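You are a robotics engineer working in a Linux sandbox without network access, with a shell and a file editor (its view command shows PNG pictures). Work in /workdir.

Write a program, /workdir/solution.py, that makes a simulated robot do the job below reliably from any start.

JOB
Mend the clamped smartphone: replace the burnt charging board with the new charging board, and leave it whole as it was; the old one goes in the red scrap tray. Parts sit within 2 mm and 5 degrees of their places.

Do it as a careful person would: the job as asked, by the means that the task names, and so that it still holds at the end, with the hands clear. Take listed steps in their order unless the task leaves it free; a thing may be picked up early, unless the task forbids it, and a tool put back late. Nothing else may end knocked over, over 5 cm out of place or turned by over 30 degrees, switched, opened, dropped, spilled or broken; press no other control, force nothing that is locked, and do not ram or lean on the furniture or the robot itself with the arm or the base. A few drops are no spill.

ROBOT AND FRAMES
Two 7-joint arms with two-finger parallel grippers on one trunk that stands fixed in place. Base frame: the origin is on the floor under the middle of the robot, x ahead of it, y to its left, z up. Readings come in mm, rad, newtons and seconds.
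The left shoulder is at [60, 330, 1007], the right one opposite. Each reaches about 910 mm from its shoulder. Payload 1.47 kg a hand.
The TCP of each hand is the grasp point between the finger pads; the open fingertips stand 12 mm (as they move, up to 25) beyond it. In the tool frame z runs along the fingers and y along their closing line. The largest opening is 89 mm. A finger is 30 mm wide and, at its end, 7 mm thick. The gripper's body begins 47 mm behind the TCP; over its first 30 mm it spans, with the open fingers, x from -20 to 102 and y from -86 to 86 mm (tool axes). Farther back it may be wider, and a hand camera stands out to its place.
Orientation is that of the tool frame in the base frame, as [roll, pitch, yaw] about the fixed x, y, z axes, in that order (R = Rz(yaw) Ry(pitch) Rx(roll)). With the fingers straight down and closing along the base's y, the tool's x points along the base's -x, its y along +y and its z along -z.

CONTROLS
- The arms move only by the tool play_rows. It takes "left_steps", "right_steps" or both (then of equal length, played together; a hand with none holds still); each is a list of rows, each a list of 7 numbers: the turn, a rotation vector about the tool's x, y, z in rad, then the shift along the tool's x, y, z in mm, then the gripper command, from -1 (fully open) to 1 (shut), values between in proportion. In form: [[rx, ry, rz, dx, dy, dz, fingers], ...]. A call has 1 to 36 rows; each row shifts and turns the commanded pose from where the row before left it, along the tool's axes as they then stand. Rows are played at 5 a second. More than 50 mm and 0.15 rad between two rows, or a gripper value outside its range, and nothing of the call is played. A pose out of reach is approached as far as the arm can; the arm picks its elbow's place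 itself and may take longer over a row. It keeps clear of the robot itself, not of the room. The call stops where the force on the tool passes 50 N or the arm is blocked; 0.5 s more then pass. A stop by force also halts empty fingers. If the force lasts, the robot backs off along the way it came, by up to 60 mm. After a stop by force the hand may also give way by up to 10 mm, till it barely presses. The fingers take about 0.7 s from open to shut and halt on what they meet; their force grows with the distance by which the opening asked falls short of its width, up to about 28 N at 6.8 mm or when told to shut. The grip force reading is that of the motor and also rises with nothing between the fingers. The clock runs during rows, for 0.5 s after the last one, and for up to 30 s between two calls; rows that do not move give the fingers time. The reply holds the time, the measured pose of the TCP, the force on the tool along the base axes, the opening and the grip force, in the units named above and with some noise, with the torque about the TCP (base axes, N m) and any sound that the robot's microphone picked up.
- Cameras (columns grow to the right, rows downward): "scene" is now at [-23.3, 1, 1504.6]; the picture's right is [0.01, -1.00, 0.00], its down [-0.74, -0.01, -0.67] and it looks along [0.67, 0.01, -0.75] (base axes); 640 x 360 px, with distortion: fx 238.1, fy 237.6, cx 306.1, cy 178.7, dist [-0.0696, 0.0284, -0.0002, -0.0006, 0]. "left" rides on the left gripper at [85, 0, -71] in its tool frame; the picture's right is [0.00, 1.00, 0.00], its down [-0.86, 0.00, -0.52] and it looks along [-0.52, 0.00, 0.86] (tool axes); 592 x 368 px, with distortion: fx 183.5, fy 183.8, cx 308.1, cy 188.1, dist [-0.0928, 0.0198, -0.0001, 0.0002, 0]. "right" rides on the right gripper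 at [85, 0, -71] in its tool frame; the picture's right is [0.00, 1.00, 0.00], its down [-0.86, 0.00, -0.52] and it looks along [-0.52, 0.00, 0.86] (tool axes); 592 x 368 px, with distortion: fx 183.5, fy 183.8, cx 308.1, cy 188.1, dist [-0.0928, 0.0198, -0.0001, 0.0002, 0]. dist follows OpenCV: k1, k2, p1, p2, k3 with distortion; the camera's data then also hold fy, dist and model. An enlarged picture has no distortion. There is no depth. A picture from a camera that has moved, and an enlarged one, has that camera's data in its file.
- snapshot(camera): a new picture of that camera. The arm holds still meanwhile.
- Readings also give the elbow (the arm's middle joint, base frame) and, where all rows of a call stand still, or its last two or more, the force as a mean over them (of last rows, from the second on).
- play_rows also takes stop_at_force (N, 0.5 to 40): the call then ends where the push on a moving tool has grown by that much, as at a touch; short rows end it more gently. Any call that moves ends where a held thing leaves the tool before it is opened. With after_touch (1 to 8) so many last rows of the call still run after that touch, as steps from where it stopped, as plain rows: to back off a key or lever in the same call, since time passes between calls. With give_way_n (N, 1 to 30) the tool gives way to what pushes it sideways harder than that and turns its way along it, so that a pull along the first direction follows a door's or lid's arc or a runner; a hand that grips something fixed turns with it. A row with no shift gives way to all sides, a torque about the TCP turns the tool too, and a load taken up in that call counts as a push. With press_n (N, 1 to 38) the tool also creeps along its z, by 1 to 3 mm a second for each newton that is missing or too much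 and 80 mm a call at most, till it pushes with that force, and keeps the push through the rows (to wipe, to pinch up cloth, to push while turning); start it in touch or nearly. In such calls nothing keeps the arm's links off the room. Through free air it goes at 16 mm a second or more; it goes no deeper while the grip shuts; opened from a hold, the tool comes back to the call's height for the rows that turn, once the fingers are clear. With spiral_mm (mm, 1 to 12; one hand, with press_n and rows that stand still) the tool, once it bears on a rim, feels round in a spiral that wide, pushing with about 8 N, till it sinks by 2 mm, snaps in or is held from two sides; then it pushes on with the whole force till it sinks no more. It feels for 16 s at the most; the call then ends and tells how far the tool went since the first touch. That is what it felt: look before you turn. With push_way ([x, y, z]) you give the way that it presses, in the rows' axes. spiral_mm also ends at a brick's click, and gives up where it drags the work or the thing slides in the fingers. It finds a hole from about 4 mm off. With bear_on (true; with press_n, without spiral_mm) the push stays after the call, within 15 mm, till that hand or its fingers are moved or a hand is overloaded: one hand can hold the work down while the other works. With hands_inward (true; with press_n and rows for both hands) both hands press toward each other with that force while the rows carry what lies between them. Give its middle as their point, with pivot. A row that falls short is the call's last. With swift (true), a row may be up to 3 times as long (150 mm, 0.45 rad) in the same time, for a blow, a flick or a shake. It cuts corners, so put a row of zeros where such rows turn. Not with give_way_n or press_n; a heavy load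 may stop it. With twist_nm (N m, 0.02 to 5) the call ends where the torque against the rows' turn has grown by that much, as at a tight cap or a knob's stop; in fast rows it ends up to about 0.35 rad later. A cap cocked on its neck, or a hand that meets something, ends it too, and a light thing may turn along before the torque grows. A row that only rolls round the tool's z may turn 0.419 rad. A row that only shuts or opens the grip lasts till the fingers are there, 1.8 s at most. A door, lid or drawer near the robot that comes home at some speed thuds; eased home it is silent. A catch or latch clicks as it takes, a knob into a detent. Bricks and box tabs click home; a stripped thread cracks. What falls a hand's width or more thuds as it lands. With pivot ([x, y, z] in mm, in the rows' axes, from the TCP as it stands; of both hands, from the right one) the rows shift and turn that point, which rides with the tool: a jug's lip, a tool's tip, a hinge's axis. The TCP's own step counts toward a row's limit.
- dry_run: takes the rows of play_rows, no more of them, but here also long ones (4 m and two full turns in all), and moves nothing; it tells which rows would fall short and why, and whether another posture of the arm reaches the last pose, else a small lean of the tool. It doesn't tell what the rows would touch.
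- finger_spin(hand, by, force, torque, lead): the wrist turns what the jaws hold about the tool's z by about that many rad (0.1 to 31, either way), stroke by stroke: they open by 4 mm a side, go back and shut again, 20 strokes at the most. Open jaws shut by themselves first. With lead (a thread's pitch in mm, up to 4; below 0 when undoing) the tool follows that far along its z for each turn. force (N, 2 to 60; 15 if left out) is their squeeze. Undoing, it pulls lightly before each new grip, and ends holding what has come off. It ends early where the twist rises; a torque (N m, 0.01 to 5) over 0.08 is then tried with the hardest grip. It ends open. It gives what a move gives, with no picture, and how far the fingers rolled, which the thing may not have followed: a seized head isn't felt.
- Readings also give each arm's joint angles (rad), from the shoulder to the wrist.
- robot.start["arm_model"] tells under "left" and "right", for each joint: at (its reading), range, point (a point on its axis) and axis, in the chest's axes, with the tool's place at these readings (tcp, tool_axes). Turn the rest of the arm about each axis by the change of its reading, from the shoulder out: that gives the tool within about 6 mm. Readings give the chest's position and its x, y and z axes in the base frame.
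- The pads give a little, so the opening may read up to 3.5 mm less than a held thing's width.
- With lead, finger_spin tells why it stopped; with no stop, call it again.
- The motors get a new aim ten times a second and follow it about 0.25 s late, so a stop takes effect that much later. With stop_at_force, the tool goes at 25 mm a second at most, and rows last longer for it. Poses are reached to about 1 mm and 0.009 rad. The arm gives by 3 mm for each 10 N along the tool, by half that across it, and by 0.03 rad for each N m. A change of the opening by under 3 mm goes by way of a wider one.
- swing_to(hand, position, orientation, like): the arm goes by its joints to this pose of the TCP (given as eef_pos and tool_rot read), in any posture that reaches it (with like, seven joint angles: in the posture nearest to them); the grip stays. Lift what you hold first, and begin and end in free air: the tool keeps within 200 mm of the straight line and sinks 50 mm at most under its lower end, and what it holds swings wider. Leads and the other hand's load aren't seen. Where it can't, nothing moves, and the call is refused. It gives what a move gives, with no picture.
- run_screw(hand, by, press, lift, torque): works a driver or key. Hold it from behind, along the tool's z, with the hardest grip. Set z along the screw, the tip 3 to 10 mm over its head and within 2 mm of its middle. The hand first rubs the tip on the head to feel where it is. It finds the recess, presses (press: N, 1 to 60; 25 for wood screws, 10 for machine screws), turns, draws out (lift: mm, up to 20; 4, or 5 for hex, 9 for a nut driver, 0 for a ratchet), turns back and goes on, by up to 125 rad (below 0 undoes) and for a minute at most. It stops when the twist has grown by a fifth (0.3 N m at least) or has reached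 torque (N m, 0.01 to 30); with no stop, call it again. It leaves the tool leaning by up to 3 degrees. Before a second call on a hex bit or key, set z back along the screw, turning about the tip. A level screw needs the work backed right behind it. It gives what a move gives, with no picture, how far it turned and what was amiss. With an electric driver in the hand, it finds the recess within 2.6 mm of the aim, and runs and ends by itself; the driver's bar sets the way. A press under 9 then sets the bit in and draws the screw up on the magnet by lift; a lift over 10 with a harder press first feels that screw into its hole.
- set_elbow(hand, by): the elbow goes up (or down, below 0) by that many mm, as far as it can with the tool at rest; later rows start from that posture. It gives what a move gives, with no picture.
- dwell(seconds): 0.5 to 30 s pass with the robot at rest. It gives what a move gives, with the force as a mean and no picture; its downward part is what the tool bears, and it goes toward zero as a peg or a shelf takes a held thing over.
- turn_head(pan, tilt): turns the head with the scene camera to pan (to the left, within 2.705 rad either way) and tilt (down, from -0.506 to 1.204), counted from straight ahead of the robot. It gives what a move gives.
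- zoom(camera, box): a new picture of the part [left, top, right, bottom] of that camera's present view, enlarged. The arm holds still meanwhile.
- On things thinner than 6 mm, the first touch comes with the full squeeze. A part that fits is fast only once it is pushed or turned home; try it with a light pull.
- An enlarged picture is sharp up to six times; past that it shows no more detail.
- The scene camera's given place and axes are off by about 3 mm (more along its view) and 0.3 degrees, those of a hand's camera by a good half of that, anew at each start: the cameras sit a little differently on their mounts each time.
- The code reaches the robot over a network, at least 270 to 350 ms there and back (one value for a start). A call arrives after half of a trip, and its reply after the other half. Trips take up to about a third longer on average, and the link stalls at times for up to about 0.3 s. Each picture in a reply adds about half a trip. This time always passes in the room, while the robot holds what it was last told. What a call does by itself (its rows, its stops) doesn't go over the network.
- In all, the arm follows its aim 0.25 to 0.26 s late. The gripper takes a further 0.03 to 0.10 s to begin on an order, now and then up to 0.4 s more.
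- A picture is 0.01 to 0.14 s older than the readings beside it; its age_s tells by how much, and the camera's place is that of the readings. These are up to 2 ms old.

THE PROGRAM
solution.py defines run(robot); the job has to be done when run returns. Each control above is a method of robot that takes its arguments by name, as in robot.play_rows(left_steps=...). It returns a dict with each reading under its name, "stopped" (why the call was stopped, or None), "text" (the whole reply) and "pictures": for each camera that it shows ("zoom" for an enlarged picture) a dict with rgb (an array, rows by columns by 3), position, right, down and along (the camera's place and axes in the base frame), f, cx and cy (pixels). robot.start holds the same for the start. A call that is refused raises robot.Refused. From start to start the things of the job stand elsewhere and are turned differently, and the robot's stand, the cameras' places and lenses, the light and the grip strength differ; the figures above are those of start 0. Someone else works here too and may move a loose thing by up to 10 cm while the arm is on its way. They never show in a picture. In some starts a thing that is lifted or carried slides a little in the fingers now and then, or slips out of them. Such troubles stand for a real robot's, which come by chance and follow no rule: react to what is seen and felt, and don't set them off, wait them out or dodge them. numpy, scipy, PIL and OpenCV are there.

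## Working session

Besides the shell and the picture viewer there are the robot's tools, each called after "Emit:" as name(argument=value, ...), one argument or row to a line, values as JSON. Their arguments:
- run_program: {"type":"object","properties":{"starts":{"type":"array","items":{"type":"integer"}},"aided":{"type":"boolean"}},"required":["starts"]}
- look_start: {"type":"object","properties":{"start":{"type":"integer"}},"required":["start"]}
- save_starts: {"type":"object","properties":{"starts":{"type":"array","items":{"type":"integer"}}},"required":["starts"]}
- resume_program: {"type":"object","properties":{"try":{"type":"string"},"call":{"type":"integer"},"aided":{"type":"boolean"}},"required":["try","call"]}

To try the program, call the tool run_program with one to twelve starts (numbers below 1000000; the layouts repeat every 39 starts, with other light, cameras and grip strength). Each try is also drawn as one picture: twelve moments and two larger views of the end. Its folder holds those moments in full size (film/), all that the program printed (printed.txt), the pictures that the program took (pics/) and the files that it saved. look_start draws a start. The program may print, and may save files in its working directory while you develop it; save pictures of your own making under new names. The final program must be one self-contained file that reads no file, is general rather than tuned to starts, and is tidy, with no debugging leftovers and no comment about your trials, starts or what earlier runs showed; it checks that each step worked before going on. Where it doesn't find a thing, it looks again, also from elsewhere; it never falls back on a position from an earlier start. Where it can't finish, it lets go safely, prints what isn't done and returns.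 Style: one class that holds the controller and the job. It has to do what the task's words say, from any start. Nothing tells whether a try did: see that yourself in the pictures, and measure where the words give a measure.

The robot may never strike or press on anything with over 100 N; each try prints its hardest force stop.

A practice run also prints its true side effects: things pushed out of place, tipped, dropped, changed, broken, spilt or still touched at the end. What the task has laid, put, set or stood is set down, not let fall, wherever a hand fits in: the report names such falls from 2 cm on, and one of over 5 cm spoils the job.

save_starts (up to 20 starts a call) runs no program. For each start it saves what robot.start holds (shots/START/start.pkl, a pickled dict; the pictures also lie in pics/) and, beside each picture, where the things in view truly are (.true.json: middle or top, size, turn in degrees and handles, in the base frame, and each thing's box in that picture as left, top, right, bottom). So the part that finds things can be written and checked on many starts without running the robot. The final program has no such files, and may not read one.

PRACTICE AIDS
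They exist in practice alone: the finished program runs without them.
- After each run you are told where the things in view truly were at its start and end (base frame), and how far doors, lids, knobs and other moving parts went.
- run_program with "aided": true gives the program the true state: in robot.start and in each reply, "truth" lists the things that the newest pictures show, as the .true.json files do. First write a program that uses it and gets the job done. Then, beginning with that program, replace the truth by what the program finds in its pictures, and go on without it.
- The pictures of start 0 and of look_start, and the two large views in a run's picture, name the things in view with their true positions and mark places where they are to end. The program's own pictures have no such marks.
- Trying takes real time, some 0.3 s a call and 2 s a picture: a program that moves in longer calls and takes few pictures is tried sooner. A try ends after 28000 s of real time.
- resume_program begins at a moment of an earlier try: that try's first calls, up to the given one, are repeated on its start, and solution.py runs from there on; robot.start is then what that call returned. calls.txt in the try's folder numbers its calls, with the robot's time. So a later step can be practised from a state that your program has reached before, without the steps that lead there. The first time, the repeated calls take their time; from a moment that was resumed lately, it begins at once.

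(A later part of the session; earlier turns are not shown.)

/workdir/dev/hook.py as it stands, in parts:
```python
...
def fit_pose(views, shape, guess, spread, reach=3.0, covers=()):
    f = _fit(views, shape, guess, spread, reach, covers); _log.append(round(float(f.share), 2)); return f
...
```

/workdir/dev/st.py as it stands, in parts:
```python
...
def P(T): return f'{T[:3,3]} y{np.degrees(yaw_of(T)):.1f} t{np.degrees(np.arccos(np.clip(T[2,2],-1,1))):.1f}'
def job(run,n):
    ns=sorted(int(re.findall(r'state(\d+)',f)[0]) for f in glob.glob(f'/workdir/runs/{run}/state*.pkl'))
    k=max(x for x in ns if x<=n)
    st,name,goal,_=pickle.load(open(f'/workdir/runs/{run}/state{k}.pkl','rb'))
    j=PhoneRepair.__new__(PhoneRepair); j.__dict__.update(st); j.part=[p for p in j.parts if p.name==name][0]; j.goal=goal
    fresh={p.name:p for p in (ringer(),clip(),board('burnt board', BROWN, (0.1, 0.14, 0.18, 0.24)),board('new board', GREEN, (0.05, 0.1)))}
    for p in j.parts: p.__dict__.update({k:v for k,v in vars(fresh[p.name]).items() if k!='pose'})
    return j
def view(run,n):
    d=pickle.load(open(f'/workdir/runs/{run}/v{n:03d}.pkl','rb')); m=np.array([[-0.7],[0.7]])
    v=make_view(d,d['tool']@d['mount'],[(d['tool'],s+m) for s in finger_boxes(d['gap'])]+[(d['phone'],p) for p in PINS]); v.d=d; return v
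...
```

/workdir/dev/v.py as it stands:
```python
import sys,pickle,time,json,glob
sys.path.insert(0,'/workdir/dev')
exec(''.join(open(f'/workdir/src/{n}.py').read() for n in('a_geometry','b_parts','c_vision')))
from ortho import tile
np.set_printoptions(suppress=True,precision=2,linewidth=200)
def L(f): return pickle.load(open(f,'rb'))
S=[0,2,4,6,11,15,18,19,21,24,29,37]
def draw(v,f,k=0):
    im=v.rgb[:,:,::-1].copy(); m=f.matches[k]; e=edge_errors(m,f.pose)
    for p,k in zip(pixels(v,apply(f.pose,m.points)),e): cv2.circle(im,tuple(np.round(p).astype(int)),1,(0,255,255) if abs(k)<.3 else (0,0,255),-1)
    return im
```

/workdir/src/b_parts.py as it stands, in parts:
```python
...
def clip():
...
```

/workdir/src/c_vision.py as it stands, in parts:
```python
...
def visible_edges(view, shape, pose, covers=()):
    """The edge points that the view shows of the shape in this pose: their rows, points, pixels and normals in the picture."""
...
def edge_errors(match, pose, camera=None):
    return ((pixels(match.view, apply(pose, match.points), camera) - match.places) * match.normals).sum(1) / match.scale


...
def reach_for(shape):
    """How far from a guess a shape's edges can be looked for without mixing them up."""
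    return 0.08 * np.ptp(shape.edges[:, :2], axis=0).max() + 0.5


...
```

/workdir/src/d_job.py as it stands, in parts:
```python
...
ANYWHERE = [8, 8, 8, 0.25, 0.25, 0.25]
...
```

```bash
cd /workdir; cat dev/hook.py dev/x_drop.py dev/st.py dev/pv.py dev/log.sh dev/sum.sh dev/edit.py; dev/log.sh 025_start28 150 | tail -80
```

```text
# ---- development logging
np.set_printoptions(suppress=True, precision=2, linewidth=250)
def _p(T): return f'{T[:3,3]} y{np.degrees(yaw_of(T)):.1f} l{np.degrees(lean_of(T)):.1f}'
_NAMES = {'ringer': 'black ringer module', 'flex clip': 'steel flex clip', 'new board': 'new charging board', 'burnt board': 'burnt charging board'}
_truth = {}
_calls = []
class _Spy:
    def __init__(s, r): s.r = r; s.start = r.start; s.Refused = r.Refused; s.n = 0; s.job = None
    def __getattr__(s, name):
        def call(**kw):
            s.n += 1; out = getattr(s.r, name)(**kw)
            if name not in ('zoom', 'snapshot'): _calls.append((s.n, name, kw, {k: v for k, v in out.items() if k not in ('pictures', 'truth')}))
            for t in out.get('truth', []) or []: _truth[t['name']] = t
            extra = [l[:110] for l in out['text'].split('\n') if l.startswith(('heard', 'stopped', 'row')) or 'short' in l]
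            if extra and name != 'zoom': print(f'   #{s.n} t{out.get("clock")}', extra)
            if name == 'zoom' and kw['camera'] != 'scene':
                import pickle; j = s.job; h = kw['camera']
                pickle.dump(dict(out['pictures']['zoom'], tool=j.tool(h), mount=j.mount[h], gap=j.gap(h), hand=h, phone=j.phone, held=j.held and (j.held.part.name, j.held.pose)), open(f'v{s.n:03d}.pkl', 'wb'))
            return out
        return call
def _tr(part):
    t = _truth.get(_NAMES[part.name]); return t and (t['centre'], t['yaw'], t['tilt'])
_fit = fit_pose
_log = []
def fit_pose(views, shape, guess, spread, reach=3.0, covers=()):
    f = _fit(views, shape, guess, spread, reach, covers); _log.append(round(float(f.share), 2)); return f
def _wrap(name, show):
    inner = getattr(PhoneRepair, name)
    def outer(self, *a, **k):
        before = self.held and self.held.pose.copy(); n0 = len(_log)
        try: r = inner(self, *a, **k)
        except RuntimeError as e:
            print(f'#{self.robot.n} {name} raised', _log[n0:][-8:], self.at_work and (_p(self.tool(self.at_work)), self.gap(self.at_work))); raise
        print(f'#{self.robot.n} t{self.reading["clock"]} {name}', show(self, a, r, before), _log[n0:][-8:] or ''); return r
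    setattr(PhoneRepair, name, outer)
def _mid(p): return apply(p.pose, bounds(p).mean(0))
_wrap('feel_bench', lambda s, a, r, b: s.floor)
_wrap('calibrate', lambda s, a, r, b: (a, _p(s.phone), [s.mount[h][:3, 3] for h in a[0]]))
_wrap('find', lambda s, a, r, b: (a[0].name, r[0], _p(a[0].pose), _mid(a[0]), _tr(a[0])))
_wrap('plan_grip', lambda s, a, r, b: r and (r.seating, r.axis, round(getattr(r, 'cost', 0), 1), round(r.area), r.contact, _p(a[1].pose @ r.tool), round(s.stretch(a[0], a[1].pose @ r.tool))))
_wrap('pick', lambda s, a, r, b: (s.gap(s.held.hand), 'off', apply(s.held.grip.tool @ s.held.pose, a[1].centre) - a[1].centre, s.reading[s.held.hand + '_joint angles']))
_wrap('at_rest', lambda s, a, r, b: (_p(a[1]), '->', _p(r)))
_wrap('ease', lambda s, a, r, b: (r, 'miss', (apply(s.tool(a[0]), a[2]) - apply(a[1], a[2])).ravel()))
_wrap('look_in_hand', lambda s, a, r, b: ('moved', apply(inverse(b) @ s.held.pose, s.held.part.centre) - s.held.part.centre, np.degrees(turn_between(b, s.held.pose)), apply(s.tool(s.held.hand) @ s.held.pose, bounds(s.held.part).mean(0)), _tr(s.held.part)))
_wrap('check_seated', lambda s, a, r, b: _tr(a[0]))
_wrap('check_scrapped', lambda s, a, r, b: (_p(s.tray), _p(s.old.pose), _tr(s.old)))
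_lg = PhoneRepair.let_go
def _let_go(s):
    h = s.held; print('   let go at', _p(inverse(s.phone) @ s.tool(h.hand) @ h.pose), 'F', s.reading[h.hand + '_ft_force'], 'gap', s.gap(h.hand), 'snap', s.snapped); _lg(s)
PhoneRepair.let_go = _let_go
import pickle
RESUME = None
_att = PhoneRepair.attempt
def _save(s, part, goal):
    pickle.dump(({k: v for k, v in s.__dict__.items() if k not in ('robot', 'reading')}, part.name, goal, s.robot.n), open(f'state{s.robot.n}.pkl', 'wb'))
def _attempt(s, part, goal, shunned):
    _save(s, part, goal); return _att(s, part, goal, shunned)
PhoneRepair.attempt = _attempt
def _resume(robot):
    state, name, goal, n = pickle.load(open(RESUME, 'rb'))
    spy = _Spy(robot); spy.n = n; spy.job = job = PhoneRepair.__new__(PhoneRepair); job.__dict__.update(state); job.robot = spy; job.__dict__.setdefault('strained', None)
    job.reading = spy.dwell(seconds=0.5)
    steps = [(job.ringer, 'bench'), (job.clip, 'bench'), (job.old, 'tray'), (job.new, 'seat'), (job.clip, 'seat'), (job.ringer, 'seat')]
    try:
        for part, g in steps[[(p.name, g) for p, g in steps].index((name, goal)):]:
            job.bring(part, g); print('Done:', part.name, g)
    except RuntimeError as e: print('Stopping:', e)
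    job.finish()
    for _ in range(12): print(' ' * 200)
def run(robot):
    if RESUME: return _resume(robot)
    spy = _Spy(robot); spy.job = job = PhoneRepair(spy)
    try: job.run()
    finally:
        import pickle; pickle.dump((_calls, {k: v for k, v in robot.start.items() if k != 'pictures'}), open('calls.pkl', 'wb'))
        for _ in range(12): print(' ' * 200)

_wrap('lower', lambda s, a, r, b: (_p(a[0]), np.degrees(a[1:])))
_wrap('recognise', lambda s, a, r, b: r.share and (round(r.share, 2), _p(r.pose), r.pose[2, 2] > 0))
_wrap('draw_clear', lambda s, a, r, b: _mid(a[1]))
_carry = PhoneRepair.carry
_drops = {'left': 4, 'rng': None}
def carry(s, pose):
    if _drops['rng'] is None: _drops['rng'] = np.random.default_rng()
    rng = _drops['rng']
    if _drops['left'] and s.held.grip.seating and rng.random() < (0.3 if s.held.part.snaps else 0.65):
        _drops['left'] -= 1
        hand = s.held.hand; now = s.aim[hand]; target = pose @ inverse(s.held.pose)
        way = (target - now)[:3, 3] * (1, 1, 0)
        mid = frame(way * rng.uniform(0, 1)) @ now
        for _ in range(20):
            leaned = mid @ frame(turn=(0, rng.uniform(-0.9, 0.9), 0))
            if s.reaches(hand, leaned) and s.is_clear(s.held.part, s.aloft(hand, leaned), [10], 3): mid = leaned; break
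        s.travel(hand, raised(s.aloft(hand, mid), rng.uniform(0, 15)))
        asked = s.asked[hand]; s.asked[hand] = asked + 14
        step = way / (np.linalg.norm(way) + 1e-6) * rng.uniform(3, 14) @ s.aim[hand][:3, :3]
        s.play(hand, [[0, 0, 0, *step]] * 3)
        s.asked[hand] = asked; s.play(hand, np.zeros((3, 6))); s.reset_aim(hand)
        print('DROP', s.held.part.name, 'lean %.0f' % np.degrees(lean_of(mid)))
        raise RuntimeError('test drop')
    _carry(s, pose)
PhoneRepair.carry = carry
import sys,pickle,time,glob,re
sys.path.insert(0,'/workdir/dev')
exec(''.join(open(f'/workdir/src/{n}.py').read() for n in('a_geometry','b_parts','c_vision','d_job')))
np.set_printoptions(suppress=True,precision=2,linewidth=200)
def P(T): return f'{T[:3,3]} y{np.degrees(yaw_of(T)):.1f} t{np.degrees(np.arccos(np.clip(T[2,2],-1,1))):.1f}'
def job(run,n):
    ns=sorted(int(re.findall(r'state(\d+)',f)[0]) for f in glob.glob(f'/workdir/runs/{run}/state*.pkl'))
    k=max(x for x in ns if x<=n)
    st,name,goal,_=pickle.load(open(f'/workdir/runs/{run}/state{k}.pkl','rb'))
    j=PhoneRepair.__new__(PhoneRepair); j.__dict__.update(st); j.part=[p for p in j.parts if p.name==name][0]; j.goal=goal
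    fresh={p.name:p for p in (ringer(),clip(),board('burnt board', BROWN, (0.1, 0.14, 0.18, 0.24)),board('new board', GREEN, (0.05, 0.1)))}
    for p in j.parts: p.__dict__.update({k:v for k,v in vars(fresh[p.name]).items() if k!='pose'})
    return j
def view(run,n):
    d=pickle.load(open(f'/workdir/runs/{run}/v{n:03d}.pkl','rb')); m=np.array([[-0.7],[0.7]])
    v=make_view(d,d['tool']@d['mount'],[(d['tool'],s+m) for s in finger_boxes(d['gap'])]+[(d['phone'],p) for p in PINS]); v.d=d; return v
src=open('/workdir/dev/show.py').read(); exec(src[src.index('def crop'):])
import sys,pickle,cv2,numpy as np
# pv.py run n n ... : show saved zoom views
ims=[]
for a in sys.argv[2:]:
    run,n=(a.split(':') if ':' in a else (sys.argv[1],a))
    d=pickle.load(open(f'/workdir/runs/{run}/v{int(n):03d}.pkl','rb')); im=np.clip(d['rgb'][:,:,::-1]*1.4,0,255).astype(np.uint8)
    im=cv2.resize(im,(500,311)); cv2.putText(im,a,(3,14),0,0.5,(0,255,255),1); ims.append(im)
c=min(len(ims),2 if len(ims)<=4 else 3); ims+=[0*ims[0]]*(-len(ims)%c)
cv2.imwrite('/workdir/m.png',np.vstack([np.hstack(ims[i:i+c]) for i in range(0,len(ims),c)]))
#!/bin/bash
grep -v "^ *$" /workdir/runs/$1/printed.txt | sed -e 's/array(//g; s/np.float64(//g; s/[()]//g; s/, */,/g; s/  */ /g; s/\[ /[/g; s/ \]/]/g' -e "s/'//g" -e 's/the force on the tool changed by as much.*/touch/; s/stopped in row/row/' | cut -c1-${2:-230}
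#!/bin/bash
# sum.sh run : setbacks per start
for d in /workdir/runs/$1_start*; do echo "== $(basename $d)"; grep -h "^Setback\|^Stopping\|^DROP\|^Done\|Error" $d/printed.txt | cut -c1-${2:-90} | sed 's/^Done:.*/+/; s/^Setback: test drop//; s/^Setback: /S:/; s/the held thing left the tool.*/SLIP/; s/the .* hand did not arrive: //' | tr '\n' ' ' | tr -s ' '; echo; done
def edit(path,*pairs):
    s=open(path).read()
    for a,b in pairs:
        assert s.count(a)==1,(s.count(a),a)
        s=s.replace(a,b)
    open(path,'w').write(s)
def between(path,a,b):
    s=open(path).read(); i=s.index(a); return s[i:s.index(b,i)]
#199 t509.7 ease True,miss,[0.42,0.22,4.14] 
#199 pick raised [0.79,0.8] [643.4 48.3 771.5] y-170.4 l0.1,12.8
Setback: the fingers met something beside the burnt board
#202 t516.6 recognise 0.8,[647.99 21.32 740.61] y9.5 l1.0,np.True_ [0.53,0.53,0.66,0.6,0.8,0.68,0.68,0.72]
#202 t516.6 at_rest [647.99 21.32 740.61] y9.5 l1.0,->,[648.03 21.44 740.42] y9.5 l0.0 [0.78]
#202 t516.6 find burnt board,left,[648.03 21.44 740.42] y9.5 l0.0,[647.76,21.4 ,743.42],[647.0,21.0,743.0],-81.0,0 [0.53,0.66,0.6,0.8,0.68,0.68,0.72,0
#202 t516.6 plan_grip False,1,-4.1,63,[-2. ,27.75,4.25],[643.46 48.81 767.36] y9.5 l0.0,572 
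#205 t541.7 at_rest [647.9 21.13 740.67] y9.5 l0.8,->,[647.95 21. 740.42] y9.3 l0.0 [0.98]
#206 t545.2 ease False,miss,[-0.12,-0.82,0.64] 
 #207 t546.6 [row 3 left hand: touch
#207 t546.6 ease True,miss,[0.18,-0.72,4.04] 
#207 pick raised [0.79,0.98] [643.6 47.6 771.4] y9.2 l0.2,12.2
Setback: the fingers met something beside the burnt board
#210 t552.4 recognise 0.8,[647.44 21.26 740.11] y9.5 l0.8,np.True_ [0.8]
#210 t552.4 at_rest [647.44 21.26 740.11] y9.5 l0.8,->,[647.34 21.11 740.42] y9.4 l0.0 [0.79]
#210 t552.4 find burnt board,left,[647.34 21.11 740.42] y9.4 l0.0,[647.06,21.07,743.42],[647.0,21.0,743.0],-81.0,0 [0.8,0.79]
#210 t552.4 plan_grip False,1,-4.1,60,[-1.55,27.75,4.25],[644.76 48.81 767.36] y-170.6 l0.0,573 
#213 t571.7 at_rest [647.5 20.89 740.55] y9.4 l1.1,->,[647.3 20.78 740.42] y9.3 l0.0 [0.68]
#214 t575.1 ease False,miss,[-0.25,0.26,-0.97] 
#217 t580.1 ease False,miss,[0.25,0.26,-0.27] 
#219 t584.3 pick 7.9,off,[-0.3 ,-0. ,0.26],[0.483,0.836,-0.047,1.379,0.04,0.927,0.588] [0.77,0.68]
 #223 t595.1 [row 6 left hand: touch
 let go at [-73.55 3.41 -19.68] y90.2 l0.1 F [-0.4,0.8,0.6] gap 7.9 snap False
#225 t598.8 lower [545.93 -106.24 740.42] y90.2 l0.0,[0.] 
#228 t606.9 recognise 0.75,[546.53 -104.68 738.54] y90.3 l0.9,np.True_ [0.69,0.39,0.66,0.6,0.19,0.66,0.75,0.57]
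#228 t606.9 at_rest [546.53 -104.68 738.54] y90.3 l0.9,->,[546.04 -105.76 740.42] y90.8 l0.0 [0.69]
#228 t606.9 find burnt board,left,[546.04 -105.76 740.42] y90.8 l0.0,[546.05,-106.04,743.42],[546.0,-106.0,743.0],0.0,0 [0.39,0.66,0.6,0.19,0.66,0.75,
#228 t606.9 plan_grip False,1,-4.1,60,[-2.45,27.75,4.25],[518.38 -112.16 767.36] y-89.2 l0.0,561 
#231 t631.6 at_rest [546.38 -106.26 740.95] y90.7 l0.3,->,[546.23 -106.76 740.42] y90.7 l0.0 [0.88]
#232 t635.1 ease False,miss,[-0.2 ,-0.34,0.73] 
#237 t643.4 ease False,miss,[0.63,0.39,0.26] 
#239 t647.4 pick 8.1,off,[-0.4 ,-0. ,-0.26],[0.956,0.813,-0.253,1.443,0.229,0.918,2.224] [0.75,0.88]
 #243 t655.7 [row 5 left hand: touch
 let go at [-74.11 3.6 -19.82] y90.0 l0.1 F [0.6,-0.2,0.3] gap 8.1 snap False
#245 t659.3 lower [545.93 -106.24 740.42] y90.2 l0.0,[0.] 
#248 t667.4 recognise 0.75,[546.14 -104.32 738.36] y89.9 l1.0,np.True_ [0.61,0.41,0.58,0.65,0.62,0.62,0.6,0.34]
#248 t667.4 at_rest [546.14 -104.32 738.36] y89.9 l1.0,->,[545.6 -105.54 740.42] y90.6 l0.0 [0.67]
#248 t667.4 find burnt board,left,[545.6 -105.54 740.42] y90.6 l0.0,[545.6 ,-105.82,743.42],[546.0,-106.0,743.0],0.0,0 [0.41,0.58,0.65,0.62,0.62,0.6,0
#248 t667.4 plan_grip False,1,-4.1,60,[-2.45,27.75,4.25],[517.92 -111.85 767.36] y-89.4 l0.0,560 
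#251 t688.5 at_rest [545.94 -105.61 740.34] y90.5 l0.3,->,[545.73 -105.7 740.42] y90.6 l0.0 [0.83]
#252 t692.0 ease False,miss,[0.32,0.65,-0.65] 
#253 t693.9 ease False,miss,[-0.18,0.45,0.05] 
#255 t697.9 pick 8.0,off,[-0.46,0. ,-0.05],[0.948,0.805,-0.239,1.457,0.215,0.904,2.222] [0.72,0.83]
 #259 t706.0 [row 5 left hand: touch
 let go at [-73.71 3.57 -20.] y90.1 l0.2 F [0.2,0.2,0.1] gap 8.0 snap False
#261 t710.1 lower [545.93 -106.24 740.42] y90.2 l0.0,[0.] 
#264 t718.1 recognise 0.77,[546.77 -105.21 739.22] y90.6 l0.2,np.True_ [0.7,0.4,0.56,0.17,0.66,0.6,0.61,0.59]
#264 t718.1 at_rest [546.77 -105.21 739.22] y90.6 l0.2,->,[546.46 -105.87 740.42] y90.8 l0.0 [0.77]
#264 t718.1 find burnt board,left,[546.46 -105.87 740.42] y90.8 l0.0,[546.46,-106.15,743.42],[546.0,-107.0,743.0],0.0,0 [0.4,0.56,0.17,0.66,0.6,0.61,0
#264 t718.1 plan_grip False,1,-4.1,60,[-2.45,27.75,4.25],[518.79 -112.24 767.36] y-89.2 l0.0,561 
#267 t739.6 at_rest [546.79 -106.17 740.62] y90.6 l0.6,->,[546.64 -106.43 740.42] y90.6 l0.0 [0.89]
#268 t743.1 ease False,miss,[-0.19,0.97,0.85] 
#271 t748.1 ease False,miss,[-0.53,-0.33,0.05] 
#273 t752.0 pick 8.1,off,[0.32,0. ,-0.06],[0.942,0.803,-0.232,1.454,0.206,0.904,2.234] [0.79,0.89]
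 #277 t760.2 [row 6 left hand: touch
 let go at [-73.43 4.96 -19.95] y90.0 l0.1 F [-0.7,0.0,-0.7] gap 8.1 snap False
#279 t763.9 lower [545.93 -106.24 740.42] y90.2 l0.0,[0.] 
#282 t772.0 recognise 0.76,[546.7 -103.96 738.87] y90.1 l0.6,np.True_ [0.66,0.64,0.63,0.56,0.65,0.76,0.62,0.57]
#282 t772.0 at_rest [546.7 -103.96 738.87] y90.1 l0.6,->,[546.29 -104.84 740.42] y90.5 l0.0 [0.71]
#282 t772.0 find burnt board,left,[546.29 -104.84 740.42] y90.5 l0.0,[546.3 ,-105.12,743.42],[546.0,-105.0,743.0],0.0,0 [0.64,0.63,0.56,0.65,0.76,0.62
#282 t772.0 plan_grip False,1,-4.1,60,[-2.45,27.75,4.25],[518.6 -111.09 767.36] y-89.5 l0.0,560 
#285 t795.0 at_rest [546.58 -105.05 740.54] y90.4 l0.5,->,[546.4 -105.25 740.42] y90.5 l0.0 [0.88]
#288 t801.6 ease False,miss,[0.54,0.13,0.63] 
#295 t812.9 ease False,miss,[0.04,-0.43,0.16] 
#297 t816.7 pick 8.0,off,[0.42,-0. ,-0.17],[0.932,0.808,-0.223,1.445,0.202,0.916,2.231] [0.73,0.88]
 #301 t824.8 [row 5 left hand: touch
 let go at [-73.99 3.5 -19.61] y90.0 l0.2 F [0.2,0.0,1.1] gap 8.0 snap False
#303 t828.6 lower [545.93 -106.24 740.42] y90.2 l0.0,[0.] 
#306 t836.8 recognise 0.76,[546.44 -105.05 738.54] y90.0 l0.8,np.True_ [0.6,0.64,0.55,0.75,0.39,0.63,0.62,0.6]
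#306 t836.8 at_rest [546.44 -105.05 738.54] y90.0 l0.8,->,[545.94 -106.11 740.42] y90.5 l0.0 [0.68]
#306 t836.8 find burnt board,left,[545.94 -106.11 740.42] y90.5 l0.0,[545.95,-106.39,743.42],[546.0,-107.0,743.0],0.0,0 [0.64,0.55,0.75,0.39,0.63,0.62
#306 t836.8 plan_grip False,1,-4.1,60,[-2.45,27.75,4.25],[518.25 -112.38 767.36] y-89.5 l0.0,561 
#309 t856.7 at_rest [546.16 -106.36 740.54] y90.4 l0.5,->,[545.8 -106.57 740.42] y90.5 l0.0 [0.85]
#310 t860.0 ease False,miss,[0.81,-0.32,0.36] 
#317 t871.4 ease False,miss,[0.12,-0.96,0.05] 
#319 t875.4 pick 8.0,off,[0.96,-0. ,-0.06],[0.93,0.806,-0.218,1.443,0.199,0.916,2.238] [0.73,0.85]
 #323 t883.5 [row 5 left hand: touch
 let go at [-73.73 3.68 -19.95] y89.9 l0.3 F [-0.1,-0.4,-0.2] gap 8.0 snap False
#325 t887.2 lower [545.93 -106.24 740.42] y90.2 l0.0,[0.] 
Stopping: no success with the burnt board. Not done: put the burnt board in the scrap tray,fit the new board,refit the flex clip,refit the ringer.
```

```bash
cd /workdir; dev/log.sh 025_start28 170 | grep -v "^ #" | sed -n 20,75p; ls runs/025_start28/v1[3-9]*.pkl | tr '\n' ' '
```

```text
#78 t150.7 ease False,miss,[-0.45,-0.11,0.16] 
#80 t154.6 pick 13.7,off,[0.45,0. ,-0.16],[0.599,0.691,-0.264,1.616,0.19,0.794,0.264] [0.94,0.94]
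 let go at [-77.58 -108.25 -21.53] y-0.3 l0.1 F [0.4,0.4,-0.5] gap 13.7 snap False
#86 t166.4 lower [542.26 -219.25 739.42] y0.2 l0.0,[0.] 
Done: take the flex clip out
#92 t180.3 recognise 0.73,[619.18 -110.97 766.42] y1.4 l3.7,np.False_ [0.58,0.83,0.83,0.88,0.86,0.86,0.83,0.84]
#92 t180.3 at_rest [619.18 -110.97 766.42] y1.4 l3.7,->,[619.57 -110.52 765.17] y1.4 l3.7 [0.76]
#92 t180.3 find burnt board,left,[619.57 -110.52 765.17] y1.4 l3.7,[619.78,-110.33,762.17],[620.0,-110.0,763.0],-90.0,0 [0.83,0.83,0.88,0.86,0.86,0.83,0.84,0.76]
#92 t180.3 plan_grip False,0,6.3,7,[0. ,28.27,0.46],[619.34 -79.77 790.69] y91.5 l30.9,554 
#95 t200.6 at_rest [619.46 -109.78 765.05] y0.4 l3.5,->,[620.14 -109.12 766.59] y0.3 l3.5 [0.7]
#95 t200.6 plan_grip False,0,6.4,6,[0. ,22.29,0.49],[621.47 -83.32 791.62] y-89.7 l33.5,562 
#98 t223.8 at_rest [619.5 -109.58 764.11] y1.1 l3.7,->,[619.6 -106.24 765.25] y1.0 l3.7 [0.53]
#101 t230.2 ease False,miss,[0.02,-0.01,0.01] 
#114 t250.7 ease False,miss,[0.04,-0.13,0.61] 
#115 pick raised [0.78,0.7,0.64,0.53] [619.9 -81.6 792.] y-89.1 l30.8,18.0
Setback: the burnt board is not properly between the fingers
 let go at [-0.38 3.88 4.84] y0.6 l3.8 F [-0.4,-0.4,-0.4] gap 18.0 snap False
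#120 t265.4 recognise 0.7,[619.95 -110.63 761.94] y-1.4 l1.5,np.True_ [0.67,0.59,0.59,0.66,0.7,0.51,0.71,0.71]
#120 t265.4 at_rest [619.95 -110.63 761.94] y-1.4 l1.5,->,[620.48 -109.96 760.42] y-1.2 l0.0 [0.64]
#120 t265.4 find burnt board,left,[620.48 -109.96 760.42] y-1.2 l0.0,[620.2 ,-109.95,763.42],[620.0,-110.0,763.0],-91.0,0 [0.59,0.59,0.66,0.7,0.51,0.71,0.71,0.64]
#120 t265.4 plan_grip True,1,0,54,[-2. ,27.75,4.5],[619.07 -82.17 787.76] y178.8 l0.0,619 
#123 t277.2 at_rest [620.28 -110.29 760.93] y-1.2 l0.8,->,[620.07 -110.45 760.42] y-1.1 l0.0 [0.85]
#124 t280.7 ease False,miss,[-0.65,-0.07,0.84] 
#127 t285.9 ease False,miss,[0.11,-0.3 ,-0.36] 
#129 t290.0 pick 8.1,off,[-0.14,-0. ,0.35],[0.693,1.012,-0.101,1.004,0.091,1.126,0.581] [0.67,0.85]
DROP burnt board lean 10
Setback: test drop
 let go at [40.38 161.95 32.91] y-1.4 l9.9 F [0.2,-0.2,1.0] gap 2.3 snap False
#138 t307.0 recognise 0.77,[646.81 22.3 739.14] y11.1 l0.8,np.True_ [0.32,0.48,0.5,0.52,0.38,0.12,0.57,0.49]
#138 t307.0 at_rest [646.81 22.3 739.14] y11.1 l0.8,->,[646.61 21.81 740.42] y11.1 l0.0 [0.77]
#138 t307.0 find burnt board,left,[646.61 21.81 740.42] y11.1 l0.0,[646.34,21.76,743.42],[646.0,22.0,743.0],-79.0,0 [0.48,0.5,0.52,0.38,0.12,0.57,0.49,0.77]
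#138 t307.0 plan_grip True,1,0,54,[-2. ,27.75,4.5],[639.32 48.66 767.76] y-168.9 l0.0,568 
#141 t318.5 at_rest [646.49 21.68 740.5] y11.0 l1.6,->,[645.99 21.8 740.42] y11.1 l0.0 [0.73]
#142 t322.1 ease False,miss,[-0.17,0.57,-0.16] 
#143 t323.5 ease True,miss,[0.09,-0.14,3.74] 
#143 pick raised [0.76,0.73] [638.8 48.5 771.5] y-168.8 l0.1,12.3
Setback: the fingers met something beside the burnt board
#146 t330.3 recognise 0.79,[646.64 22.02 740.48] y11.1 l1.0,np.True_ [0.74,0.61,0.54,0.7,0.79,0.68,0.74,0.71]
#146 t330.3 at_rest [646.64 22.02 740.48] y11.1 l1.0,->,[646.63 22.07 740.42] y11.1 l0.0 [0.76]
#146 t330.3 find burnt board,left,[646.63 22.07 740.42] y11.1 l0.0,[646.37,22.01,743.42],[646.0,22.0,743.0],-79.0,0 [0.61,0.54,0.7,0.79,0.68,0.74,0.71,0.76]
#146 t330.3 plan_grip True,1,0,54,[-2. ,27.75,4.5],[639.32 48.91 767.76] y11.1 l0.0,568 
#149 t342.0 at_rest [646.61 21.81 740.67] y11.2 l0.7,->,[646.76 21.71 740.42] y11.1 l0.0 [0.98]
#152 t348.4 ease False,miss,[-0.15,0.54,-1.36] 
#153 t350.1 ease True,miss,[0.34,0.98,3.54] 
#153 pick raised [0.78,0.98] [639.8 49.5 771.3] y10.9 l0.1,12.8
Setback: the fingers met something beside the burnt board
#156 t356.1 recognise 0.8,[646.79 21.95 740.36] y10.6 l1.0,np.True_ [0.8]
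#156 t356.1 at_rest [646.79 21.95 740.36] y10.6 l1.0,->,[646.75 21.95 740.42] y10.6 l0.0 [0.79]
#156 t356.1 find burnt board,left,[646.75 21.95 740.42] y10.6 l0.0,[646.48,21.9 ,743.42],[646.0,22.0,743.0],-80.0,0 [0.8,0.79]
#156 t356.1 plan_grip False,1,-4.1,63,[-2. ,27.75,4.25],[639.69 48.86 767.36] y-169.4 l0.0,568 
#159 t374.0 at_rest [646.79 21.5 741.] y10.5 l1.0,->,[646.27 21.37 740.42] y10.6 l0.0 [0.78]
#164 t383.3 ease False,miss,[-0.37,0.34,-0.36] 
#165 t384.7 ease True,miss,[-0.58,0.37,4.14] 
#165 pick raised [0.79,0.78] [638.6 48.6 771.5] y-169.5 l0.1,12.9
Setback: the fingers met something beside the burnt board
#168 t391.4 recognise 0.8,[647.08 21.82 740.51] y10.7 l0.7,np.True_ [0.8]
runs/025_start28/v138.pkl runs/025_start28/v141.pkl runs/025_start28/v146.pkl runs/025_start28/v149.pkl runs/025_start28/v156.pkl runs/025_start28/v159.pkl runs/025_start28/v168.pkl runs/025_start28/v171.pkl runs/025_start28/v176.pkl runs/025_start28/v179.pkl runs/025_start28/v186.pkl runs/025_start28/v189.pkl runs/025_start28/v194.pkl runs/025_start28/v197.pkl 
```

```bash
cd /workdir; ls runs/025_start28/v0[89]*.pkl | tr '\n' ' '; python dev/pv.py 025_start28 92 120 138 141 149 228; dev/log.sh 025_start28 170 | sed -n 1,8p; grep -n "new charging" runs/025_start28/*.txt | head -5 | cut -c1-200
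```

```text
runs/025_start28/v092.pkl runs/025_start28/v095.pkl runs/025_start28/v098.pkl  #15 t26.1 [row 6 left hand: touch
#16 t27.7 feel_bench 740.4196111688486 
#53 t101.8 calibrate left,right,,[619.94 -110.01 760.42] y0.2 l0.0,[[84.64,-2.2 ,-70.16],[83.23,-0.32,-71.55]] [0.2,0.96,0.24,0.96,0.96,0.99,0.17,0.99]
#55 t107.0 recognise 0.96,[619.68 -109.29 761.69] y0.1 l0.7,np.True_ [0.96]
#55 t107.0 at_rest [619.68 -109.29 761.69] y0.1 l0.7,->,[619.99 -109.99 760.42] y0.0 l0.0 [0.95]
#55 t107.0 find ringer,right,[619.99 -109.99 760.42] y0.0 l0.0,[629. ,-129.49,764.07],[629.0,-129.0,764.0],-90.0,0 [0.96,0.95]
#55 t107.0 plan_grip True,0,0,84,[9. ,-20.85,4.58],[629. -131.49 787.27] y-90.0 l0.0,527 
#58 t111.3 at_rest [620.06 -109.72 760.98] y0.2 l0.9,->,[620.25 -110.25 760.42] y-0.0 l0.0 [0.96]
```

View /workdir/m.png

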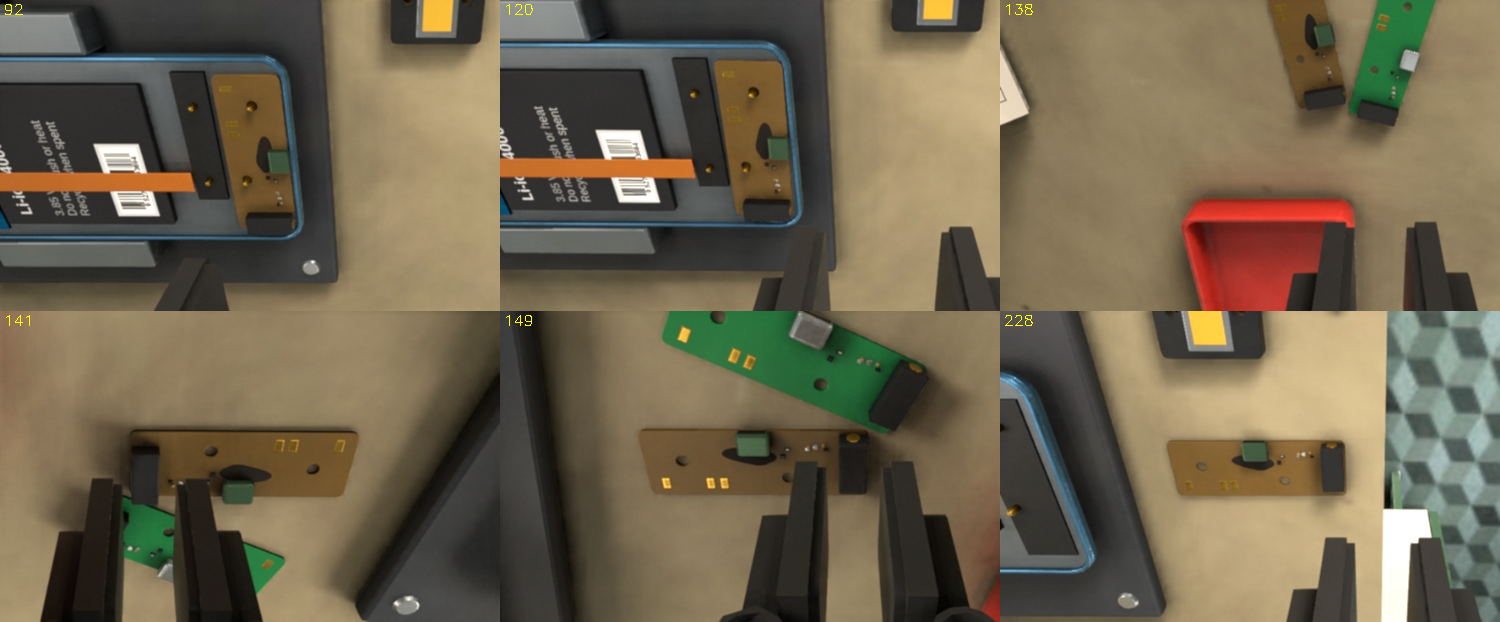

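```bash
cd /workdir; cat > /tmp/t.py <<'E'
exec(open('dev/st.py').read())
j=job('025_start28',140); print(P(j.new.pose))
j=job('025_start28',91); v=view('025_start28',92)
f=fit_pose([v],j.old,j.phone,ANYWHERE,reach_for(j.old)); print(P(f.pose),f.share)
f=fit_pose([v],j.old,j.phone,[3,3,.01,1e-3,1e-3,.1],2.0); print(P(f.pose),f.share)
E
python /tmp/t.py; dev/log.sh 025_start25 150 | grep -B12 -A22 -m1 "fingers met" | grep -v "^ #"
```

```text
[607.69  23.06 737.08] y-15.2 t0.6
[ 619.83 -110.95  763.22] y-0.0 t1.4 0.7258064516129032
[ 620.85 -109.58  760.42] y0.4 t0.0 0.47191011235955055
#118 lower raised [] [615.1 -23.1 809.2] y179.5 l20.6,9.8
Setback: test drop
 let go at [-17.11 -21.88 16.43] y-0.5 l16.3 F [0.6,0.8,-0.2] gap 9.8 snap False
#123 t247.8 recognise 1.0,[638.44 -7.15 758.76] y178.2 l6.5,np.True_ [0.3,1.0,0.22,1.0,0.23]
#123 t247.8 at_rest [614.04 -24.38 761.55] y-1.8 l6.5,->,[615.22 -25.16 759.91] y1.3 l0.0 [0.69]
#123 t247.8 find flex clip,right,[615.22 -25.16 759.91] y1.3 l0.0,[627.01,-15.88,763.26],[626.0,-15.0,765.0],-92.0,8 [0.3,1.0,0.22,1.0,0.23,0.69]
#123 t247.8 plan_grip False,1,-3.6,38,[13.8 ,9. ,4.76],[631.01 -15.78 788.1] y-178.7 l0.0,576 
#125 t257.6 at_rest [613.45 -23.52 763.13] y-2.3 l7.6,->,[613.17 -23.67 759.91] y-1.8 l0.0 [0.59]
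#128 t264.2 ease False,miss,[-0.05,0.57,0.19] 
#129 t266.2 ease True,miss,[-0.54,0.06,1.59] 
#129 pick raised [1.0,0.59] [628.9 -15.2 789.7] y178.1 l0.2,18.6
Setback: the fingers met something beside the flex clip
#132 t271.8 recognise 1.0,[613.85 -24.27 762.06] y-1.8 l6.8,np.True_ [1.0]
#132 t271.8 at_rest [613.85 -24.27 762.06] y-1.8 l6.8,->,[615.27 -25.52 759.91] y2.3 l0.0 [0.72]
#132 t271.8 find flex clip,right,[615.27 -25.52 759.91] y2.3 l0.0,[626.9 ,-16.06,763.26],[626.0,-15.0,765.0],-92.0,8 [1.0,0.72]
#132 t271.8 plan_grip False,1,-3.6,38,[13.8 ,9. ,4.76],[630.9 -15.9 788.1] y2.3 l0.0,576 
#134 t284.1 at_rest [613.53 -23.59 762.91] y-2.1 l7.4,->,[615.64 -23.28 759.91] y-3.0 l0.0 [0.62]
#135 t287.6 ease False,miss,[-0.38,0.61,0.4] 
#136 t289.6 ease True,miss,[0.02,-0.39,1.6] 
#136 pick raised [1.0,0.62] [632.2 -15.5 789.7] y-3.0 l0.2,18.6
Setback: the fingers met something beside the flex clip
#139 t295.1 recognise 1.0,[613.75 -23.96 762.01] y-1.8 l6.8,np.True_ [1.0]
#139 t295.1 at_rest [613.75 -23.96 762.01] y-1.8 l6.8,->,[615.12 -25.21 759.91] y2.3 l0.0 [0.77]
#139 t295.1 find flex clip,right,[615.12 -25.21 759.91] y2.3 l0.0,[626.75,-15.74,763.26],[626.0,-15.0,765.0],-92.0,8 [1.0,0.77]
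#139 t295.1 plan_grip False,1,-3.5,38,[13.09,9. ,4.66],[630.22 -15.6 788.23] y-177.7 l5.7,554 
#141 t306.2 at_rest [613.38 -23.57 762.82] y-2.2 l7.5,->,[613.27 -23.81 759.91] y-1.8 l0.0 [0.58]
#142 t309.7 ease False,miss,[0.44,-0.41,-0.41] 
#143 t311.4 ease True,miss,[0.55,-0.15,2.07] 
#143 pick raised [0.99,0.58] [629.5 -15.5 790.3] y178.0 l5.9,18.6
Setback: the fingers met something beside the flex clip
#146 t317.0 recognise 1.0,[614.03 -24.14 761.73] y-1.8 l6.8,np.True_ [1.0]
#146 t317.0 at_rest [614.03 -24.14 761.73] y-1.8 l6.8,->,[615.34 -25.21 759.91] y2.3 l0.0 [0.74]
```

```bash
cd /workdir; sed -n '/def crop/,$p' dev/show.py; cat > /tmp/t.py <<'E'
exec(open('dev/st.py').read())
ims=[]
for n in (92,120):
    j=job('025_start28',91); v=view('025_start28',n)
    f=fit_pose([v],j.old,j.phone,[.5,.5,.01,1e-3,1e-3,.02],1.0); print(P(f.pose),f.share)
    e,pts,pl,nr=visible_edges(v,j.old,f.pose)
    m=f.matches[0]; err=edge_errors(m,f.pose)
    c=pl.mean(0).astype(int); x0,y0=max(0,c[0]-90),max(0,c[1]-120)
    im=cv2.resize(np.clip(v.rgb[y0:y0+240,x0:x0+180,::-1]*1.5,0,255).astype(np.uint8),None,fx=3.5,fy=3.5,interpolation=cv2.INTER_CUBIC)
    for p in pl: cv2.circle(im,tuple(((p-(x0,y0)+.5)*3.5).astype(int)),1,(255,255,255),-1)
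    for p,r in zip(m.places,err): cv2.circle(im,tuple(((p-(x0,y0)+.5)*3.5).astype(int)),2,(0,255,0) if abs(r)<.3 else (0,0,255),-1)
    ims.append(im); print(m.scale)
cv2.imwrite('m.png',np.hstack(ims))
E
python /tmp/t.py
```

```text
def crop(v,im,pose,part,size=400,span=48):
    c=pixels(v,apply(pose,part.centre)); r=span*v.f/np.linalg.norm(apply(pose,part.centre)-v.camera[:3,3])
    k=size/(2*r); M=np.array([[k,0,size/2-k*c[0]],[0,k,size/2-k*c[1]]]); return cv2.warpAffine(im,M,(size,size),flags=cv2.INTER_CUBIC),M
def overlay(v,f,part,size=400,span=48,k=0,gain=1.6):
    im,M=crop(v,np.clip(v.rgb[:,:,::-1]*gain,0,255).astype(np.uint8),f.pose,part,size,span)
    m=f.matches[k]; e=edge_errors(m,f.pose)
    for p in pixels(v,apply(f.pose,part.edges[:,:3])): cv2.circle(im,tuple(np.round(M@[*p,1]).astype(int)),0,(255,128,0),-1)
    for p,k in zip(m.places,e): cv2.circle(im,tuple(np.round(M@[*p,1]).astype(int)),1,(0,255,255) if abs(k)<max(.3,.7/m.scale) else (0,0,255),-1)
    cv2.putText(im,f'{f.share:.2f} n{m.tried} f{len(e)} s{m.scale:.1f}',(3,14),0,0.5,(255,255,255),1)
    return im
def grid(ims,cols):
    ims=ims+[0*ims[0]]*(-len(ims)%cols); cv2.imwrite('/workdir/m.png',np.vstack([np.hstack(ims[i:i+cols]) for i in range(0,len(ims),cols)]))
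NEW=board('new board', GREEN, (0.05, 0.1)); OLD=board('burnt board', BROWN, (0.1, 0.14, 0.18, 0.24))
[ 620.82 -109.64  760.42] y0.3 t0.0 0.5617977528089888
3.082767096682468
[ 620.48 -109.96  760.42] y-1.2 t0.0 0.639344262295082
3.0972148633727157
```

View /workdir/m.png

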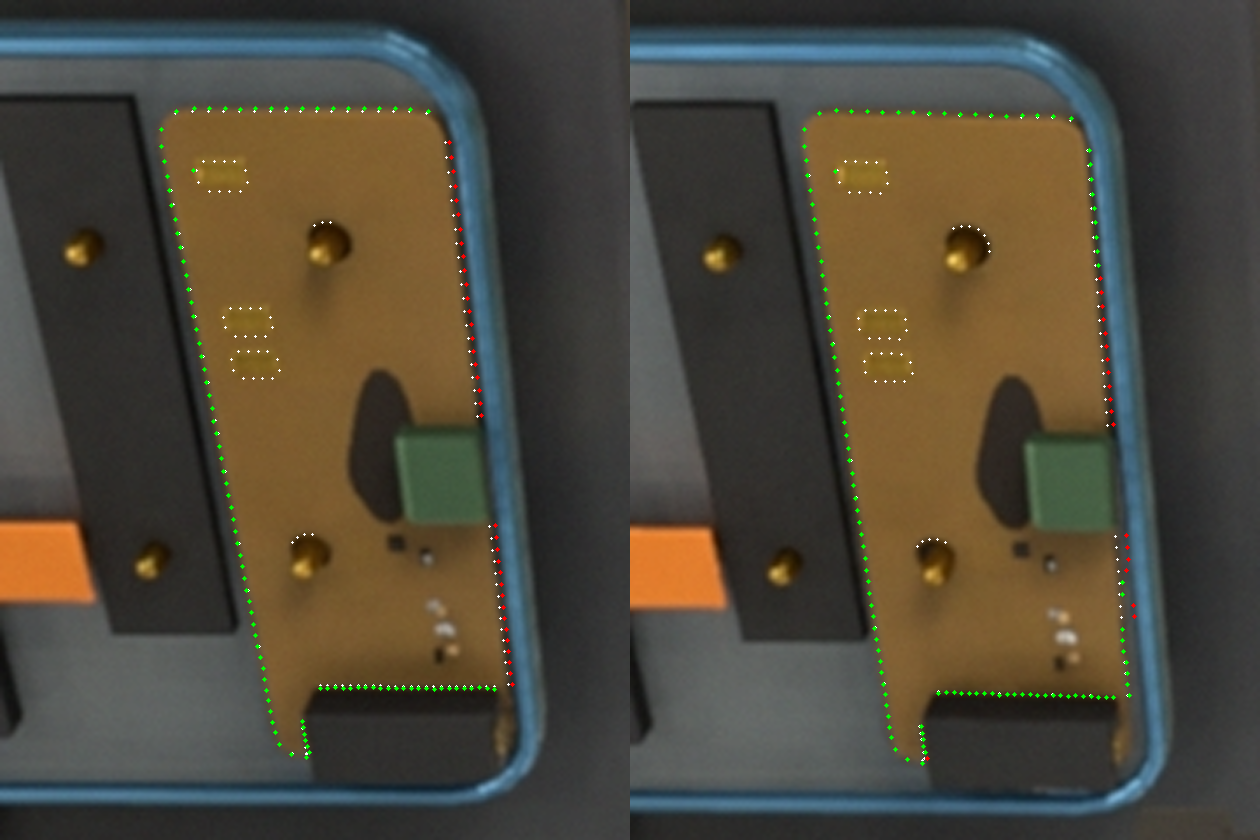

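```bash
cd /workdir; cat dev/tfit.py | head -50; ls runs | tr '\n' ' '; du -sh runs; grep -c "" runs/02*/printed.txt | head -3; grep -h " find " runs/02[2-5]*/printed.txt | head -3
```

```text
import re,os
exec(open('/workdir/dev/show.py').read())
def cases():
    for run in sorted(glob.glob('/workdir/runs/017_*')):
        lines=open(run+'/printed.txt').read().split('\n')
        for i,l in enumerate(lines):
            m=re.match(r"#(\d+) t\S+ find \('(\w+ board)', '\w+', '\[(.*?)\] y(\S+) l(\S+?)'.*\(\[(.*?)\], (\S+), (\S+)\)\)",l)
            if not m: continue
            n2=next((int(x.split()[0][1:]) for x in lines[i+1:i+4] if 'at_rest' in x),None)
            yield os.path.basename(run),int(m[1]),n2,NEW if 'new' in m[2] else OLD,flat(np.array(m[3].split(),float),np.radians(float(m[4]))),np.array(m[6].split(','),float),float(m[7])+90,float(m[8])
PINS=[box(x-1.6,x+1.6,y-1.6,y+1.6,0,4.3) for x,y in ((5,9),(-1,-21))]
if __name__=='__main__':
    for a in sys.argv[1:]: exec(a)
    ims=[];E=[]
    for run,n,n2,part,g,mid,yaw,tilt in cases():
        v=view(run,n); cov=[(v.d['phone'],p) for p in PINS] if mid[2]>760 else []
        f=max((fit_pose([v],part,p,[8,8,8,.25,.25,.25],5.5,cov) for p in [g]+list(guesses(v,part,mid[2]-3))),key=lambda f:f.share)
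        f=fit_pose([v],part,f.pose,[8,8,8,.25,.25,.25],2,cov)
        f2=fit_pose([v,view(run,n2)],part,f.pose,[8,8,8,.25,.25,.25],2.5,cov)
        d=lambda f:(apply(f.pose,bounds(part).mean(0))-mid)
        E.append([*d(f),f.share,*d(f2),f2.share])
        if len(sys.argv)==1: print(run[4:],n,part.name[:3],tilt,'| %.2f'%f.share,d(f),'%.1f'%np.degrees(lean_of(f.pose)),'| %.2f'%f2.share,d(f2),'%.1f'%np.degrees(lean_of(f2.pose)))
        ims.append((f.share,overlay(v,f,part,400,40)))
    print(np.mean(E,0),np.std(E,0))
    grid([i[1] for i in sorted(ims,key=lambda x:x[0])[:6]],3)
002_start0 004_start0 005_start0 006_start0 007_start0 008_start0 009_start0 010_start0 010_start11 010_start15 010_start18 010_start19 010_start2 010_start21 010_start24 010_start29 010_start37 010_start4 010_start6 011_start15 011_start4 012_start0 013_start0 014_start0 015_start11 015_start15 015_start2 015_start24 015_start4 015_start9 016_start24 016_start9 017_start11 017_start15 017_start19 017_start2 017_start4 017_start6 018_start1 018_start10 018_start12 018_start13 018_start3 018_start5 018_start7 018_start8 019_start0 020_start0 021_start0 022_start14 022_start16 022_start17 022_start18 023_start18 023_start20 023_start21 023_start22 024_start0 025_start23 025_start25 025_start26 025_start27 025_start28 025_start30 2.7G	runs
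runs/020_start0/printed.txt:214
runs/021_start0/printed.txt:116
runs/022_start14/printed.txt:144
#55 t111.5 find ('ringer', 'right', '[ 620.01 -110.08  760.11] y0.0 l0.0', array([ 629.02, -129.57,  763.77]), ([629.0, -129.0, 764.0], -90.0, 0)) [0.97, 0.97]
#79 t152.0 find ('flex clip', 'right', '[ 620.04 -109.99  760.11] y-0.2 l0.0', array([ 632.08, -101.03,  763.46]), ([632.0, -101.0, 764.0], -90.0, 0)) [0.99, 1.0]
#106 t205.9 find ('burnt board', 'left', '[ 620.08 -110.23  760.12] y0.1 l0.0', array([ 619.8 , -110.23,  763.12]), ([619.0, -110.0, 763.0], -90.0, 0)) [0.85, 0.85, 0.48, 0.85, 0.84]
```

```bash
cd /workdir; for s in 23 25; do dev/log.sh 025_start$s 170 | grep -B7 -A6 "not properly in sight" | grep -v "^ #"; echo; done
```

```text
#270 t620.3 at_rest [554.44 96.92 739.28] y-151.7 l1.1,->,[554.23 96.47 740.2] y-151.6 l0.0 [0.92]
#270 t620.3 find burnt board,left,[554.23 96.47 740.2] y-151.6 l0.0,[554.47,96.6 ,743.2],[555.0,97.0,743.0],118.0,0 [0.51,0.23,0.32,0.74,0.22,0.31,0.97,0.92]
#270 t620.3 plan_grip True,1,0,54,[-2. ,27.75,4.5],[569.18 73. 767.54] y-151.6 l0.0,494 
#273 t627.5 at_rest [554.15 96.56 740.13] y-151.8 l0.4,->,[554.02 96.49 740.2] y-152.5 l0.0 [0.68]
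#274 t630.7 ease False,miss,[-0.24,0.68,-0.54] 
#275 t632.5 ease False,miss,[0.7 ,-0.1 ,-0.04] 
#277 t636.5 pick 8.0,off,[0.59,0. ,0.04],[0.616,0.592,-0.162,1.81,0.129,0.752,0.864] [0.9,0.68]
Setback: the tray is not properly in sight
 let go at [-58.21 20.39 -20.19] y0.1 l0.3 F [0.8,-0.5,1.2] gap 8.0 snap False
#292 t664.4 lower [560.95 9.97 740.2] y0.1 l0.0,[0.] 
#295 t670.0 recognise 0.93,[561.28 11.27 739.03] y0.4 l0.9,np.True_ [0.93]
#295 t670.0 at_rest [561.28 11.27 739.03] y0.4 l0.9,->,[560.9 10.68 740.2] y0.3 l0.0 [0.92]
#295 t670.0 find burnt board,left,[560.9 10.68 740.2] y0.3 l0.0,[560.63,10.68,743.2],[561.0,11.0,743.0],-90.0,0 [0.93,0.92]

#366 t941.5 at_rest [558.8 40.12 739.64] y-177.6 l0.0,->,[558.73 40.01 739.91] y-177.6 l0.0 [0.93]
#366 t941.5 find burnt board,left,[558.73 40.01 739.91] y-177.6 l0.0,[559. ,40.02,742.91],[559.0,40.0,743.0],92.0,0 [0.37,0.48,0.91,0.93]
#366 t941.5 plan_grip True,1,0,54,[-2. ,27.75,4.5],[561.91 12.37 767.25] y-177.6 l0.0,518 
#370 t950.0 at_rest [558.63 39.75 740.46] y-177.6 l1.5,->,[558.02 39.82 739.91] y-178.1 l0.0 [0.8]
#371 t953.5 ease False,miss,[0.18,0.38,-0.65] 
#372 t955.4 ease False,miss,[0.53,0.08,-0.25] 
#374 t959.3 pick 7.9,off,[0.54,0. ,0.25],[0.639,0.651,-0.087,1.702,0.072,0.792,0.546] [0.92,0.8]
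Setback: the tray is not properly in sight
 let go at [-60.01 10.88 -19.6] y0.3 l0.2 F [-0.5,-0.4,0.1] gap 7.9 snap False
#389 t988.5 lower [558.99 1.98 739.91] y0.0 l0.0,[0.] 
#392 t994.3 recognise 0.93,[559.47 1.57 739.49] y0.5 l0.4,np.True_ [0.93]
#392 t994.3 at_rest [559.47 1.57 739.49] y0.5 l0.4,->,[559.34 1.36 739.91] y0.4 l0.0 [0.93]
#392 t994.3 find burnt board,left,[559.34 1.36 739.91] y0.4 l0.0,[559.06,1.36,742.91],[559.0,1.0,743.0],-90.0,0 [0.93,0.93]
```

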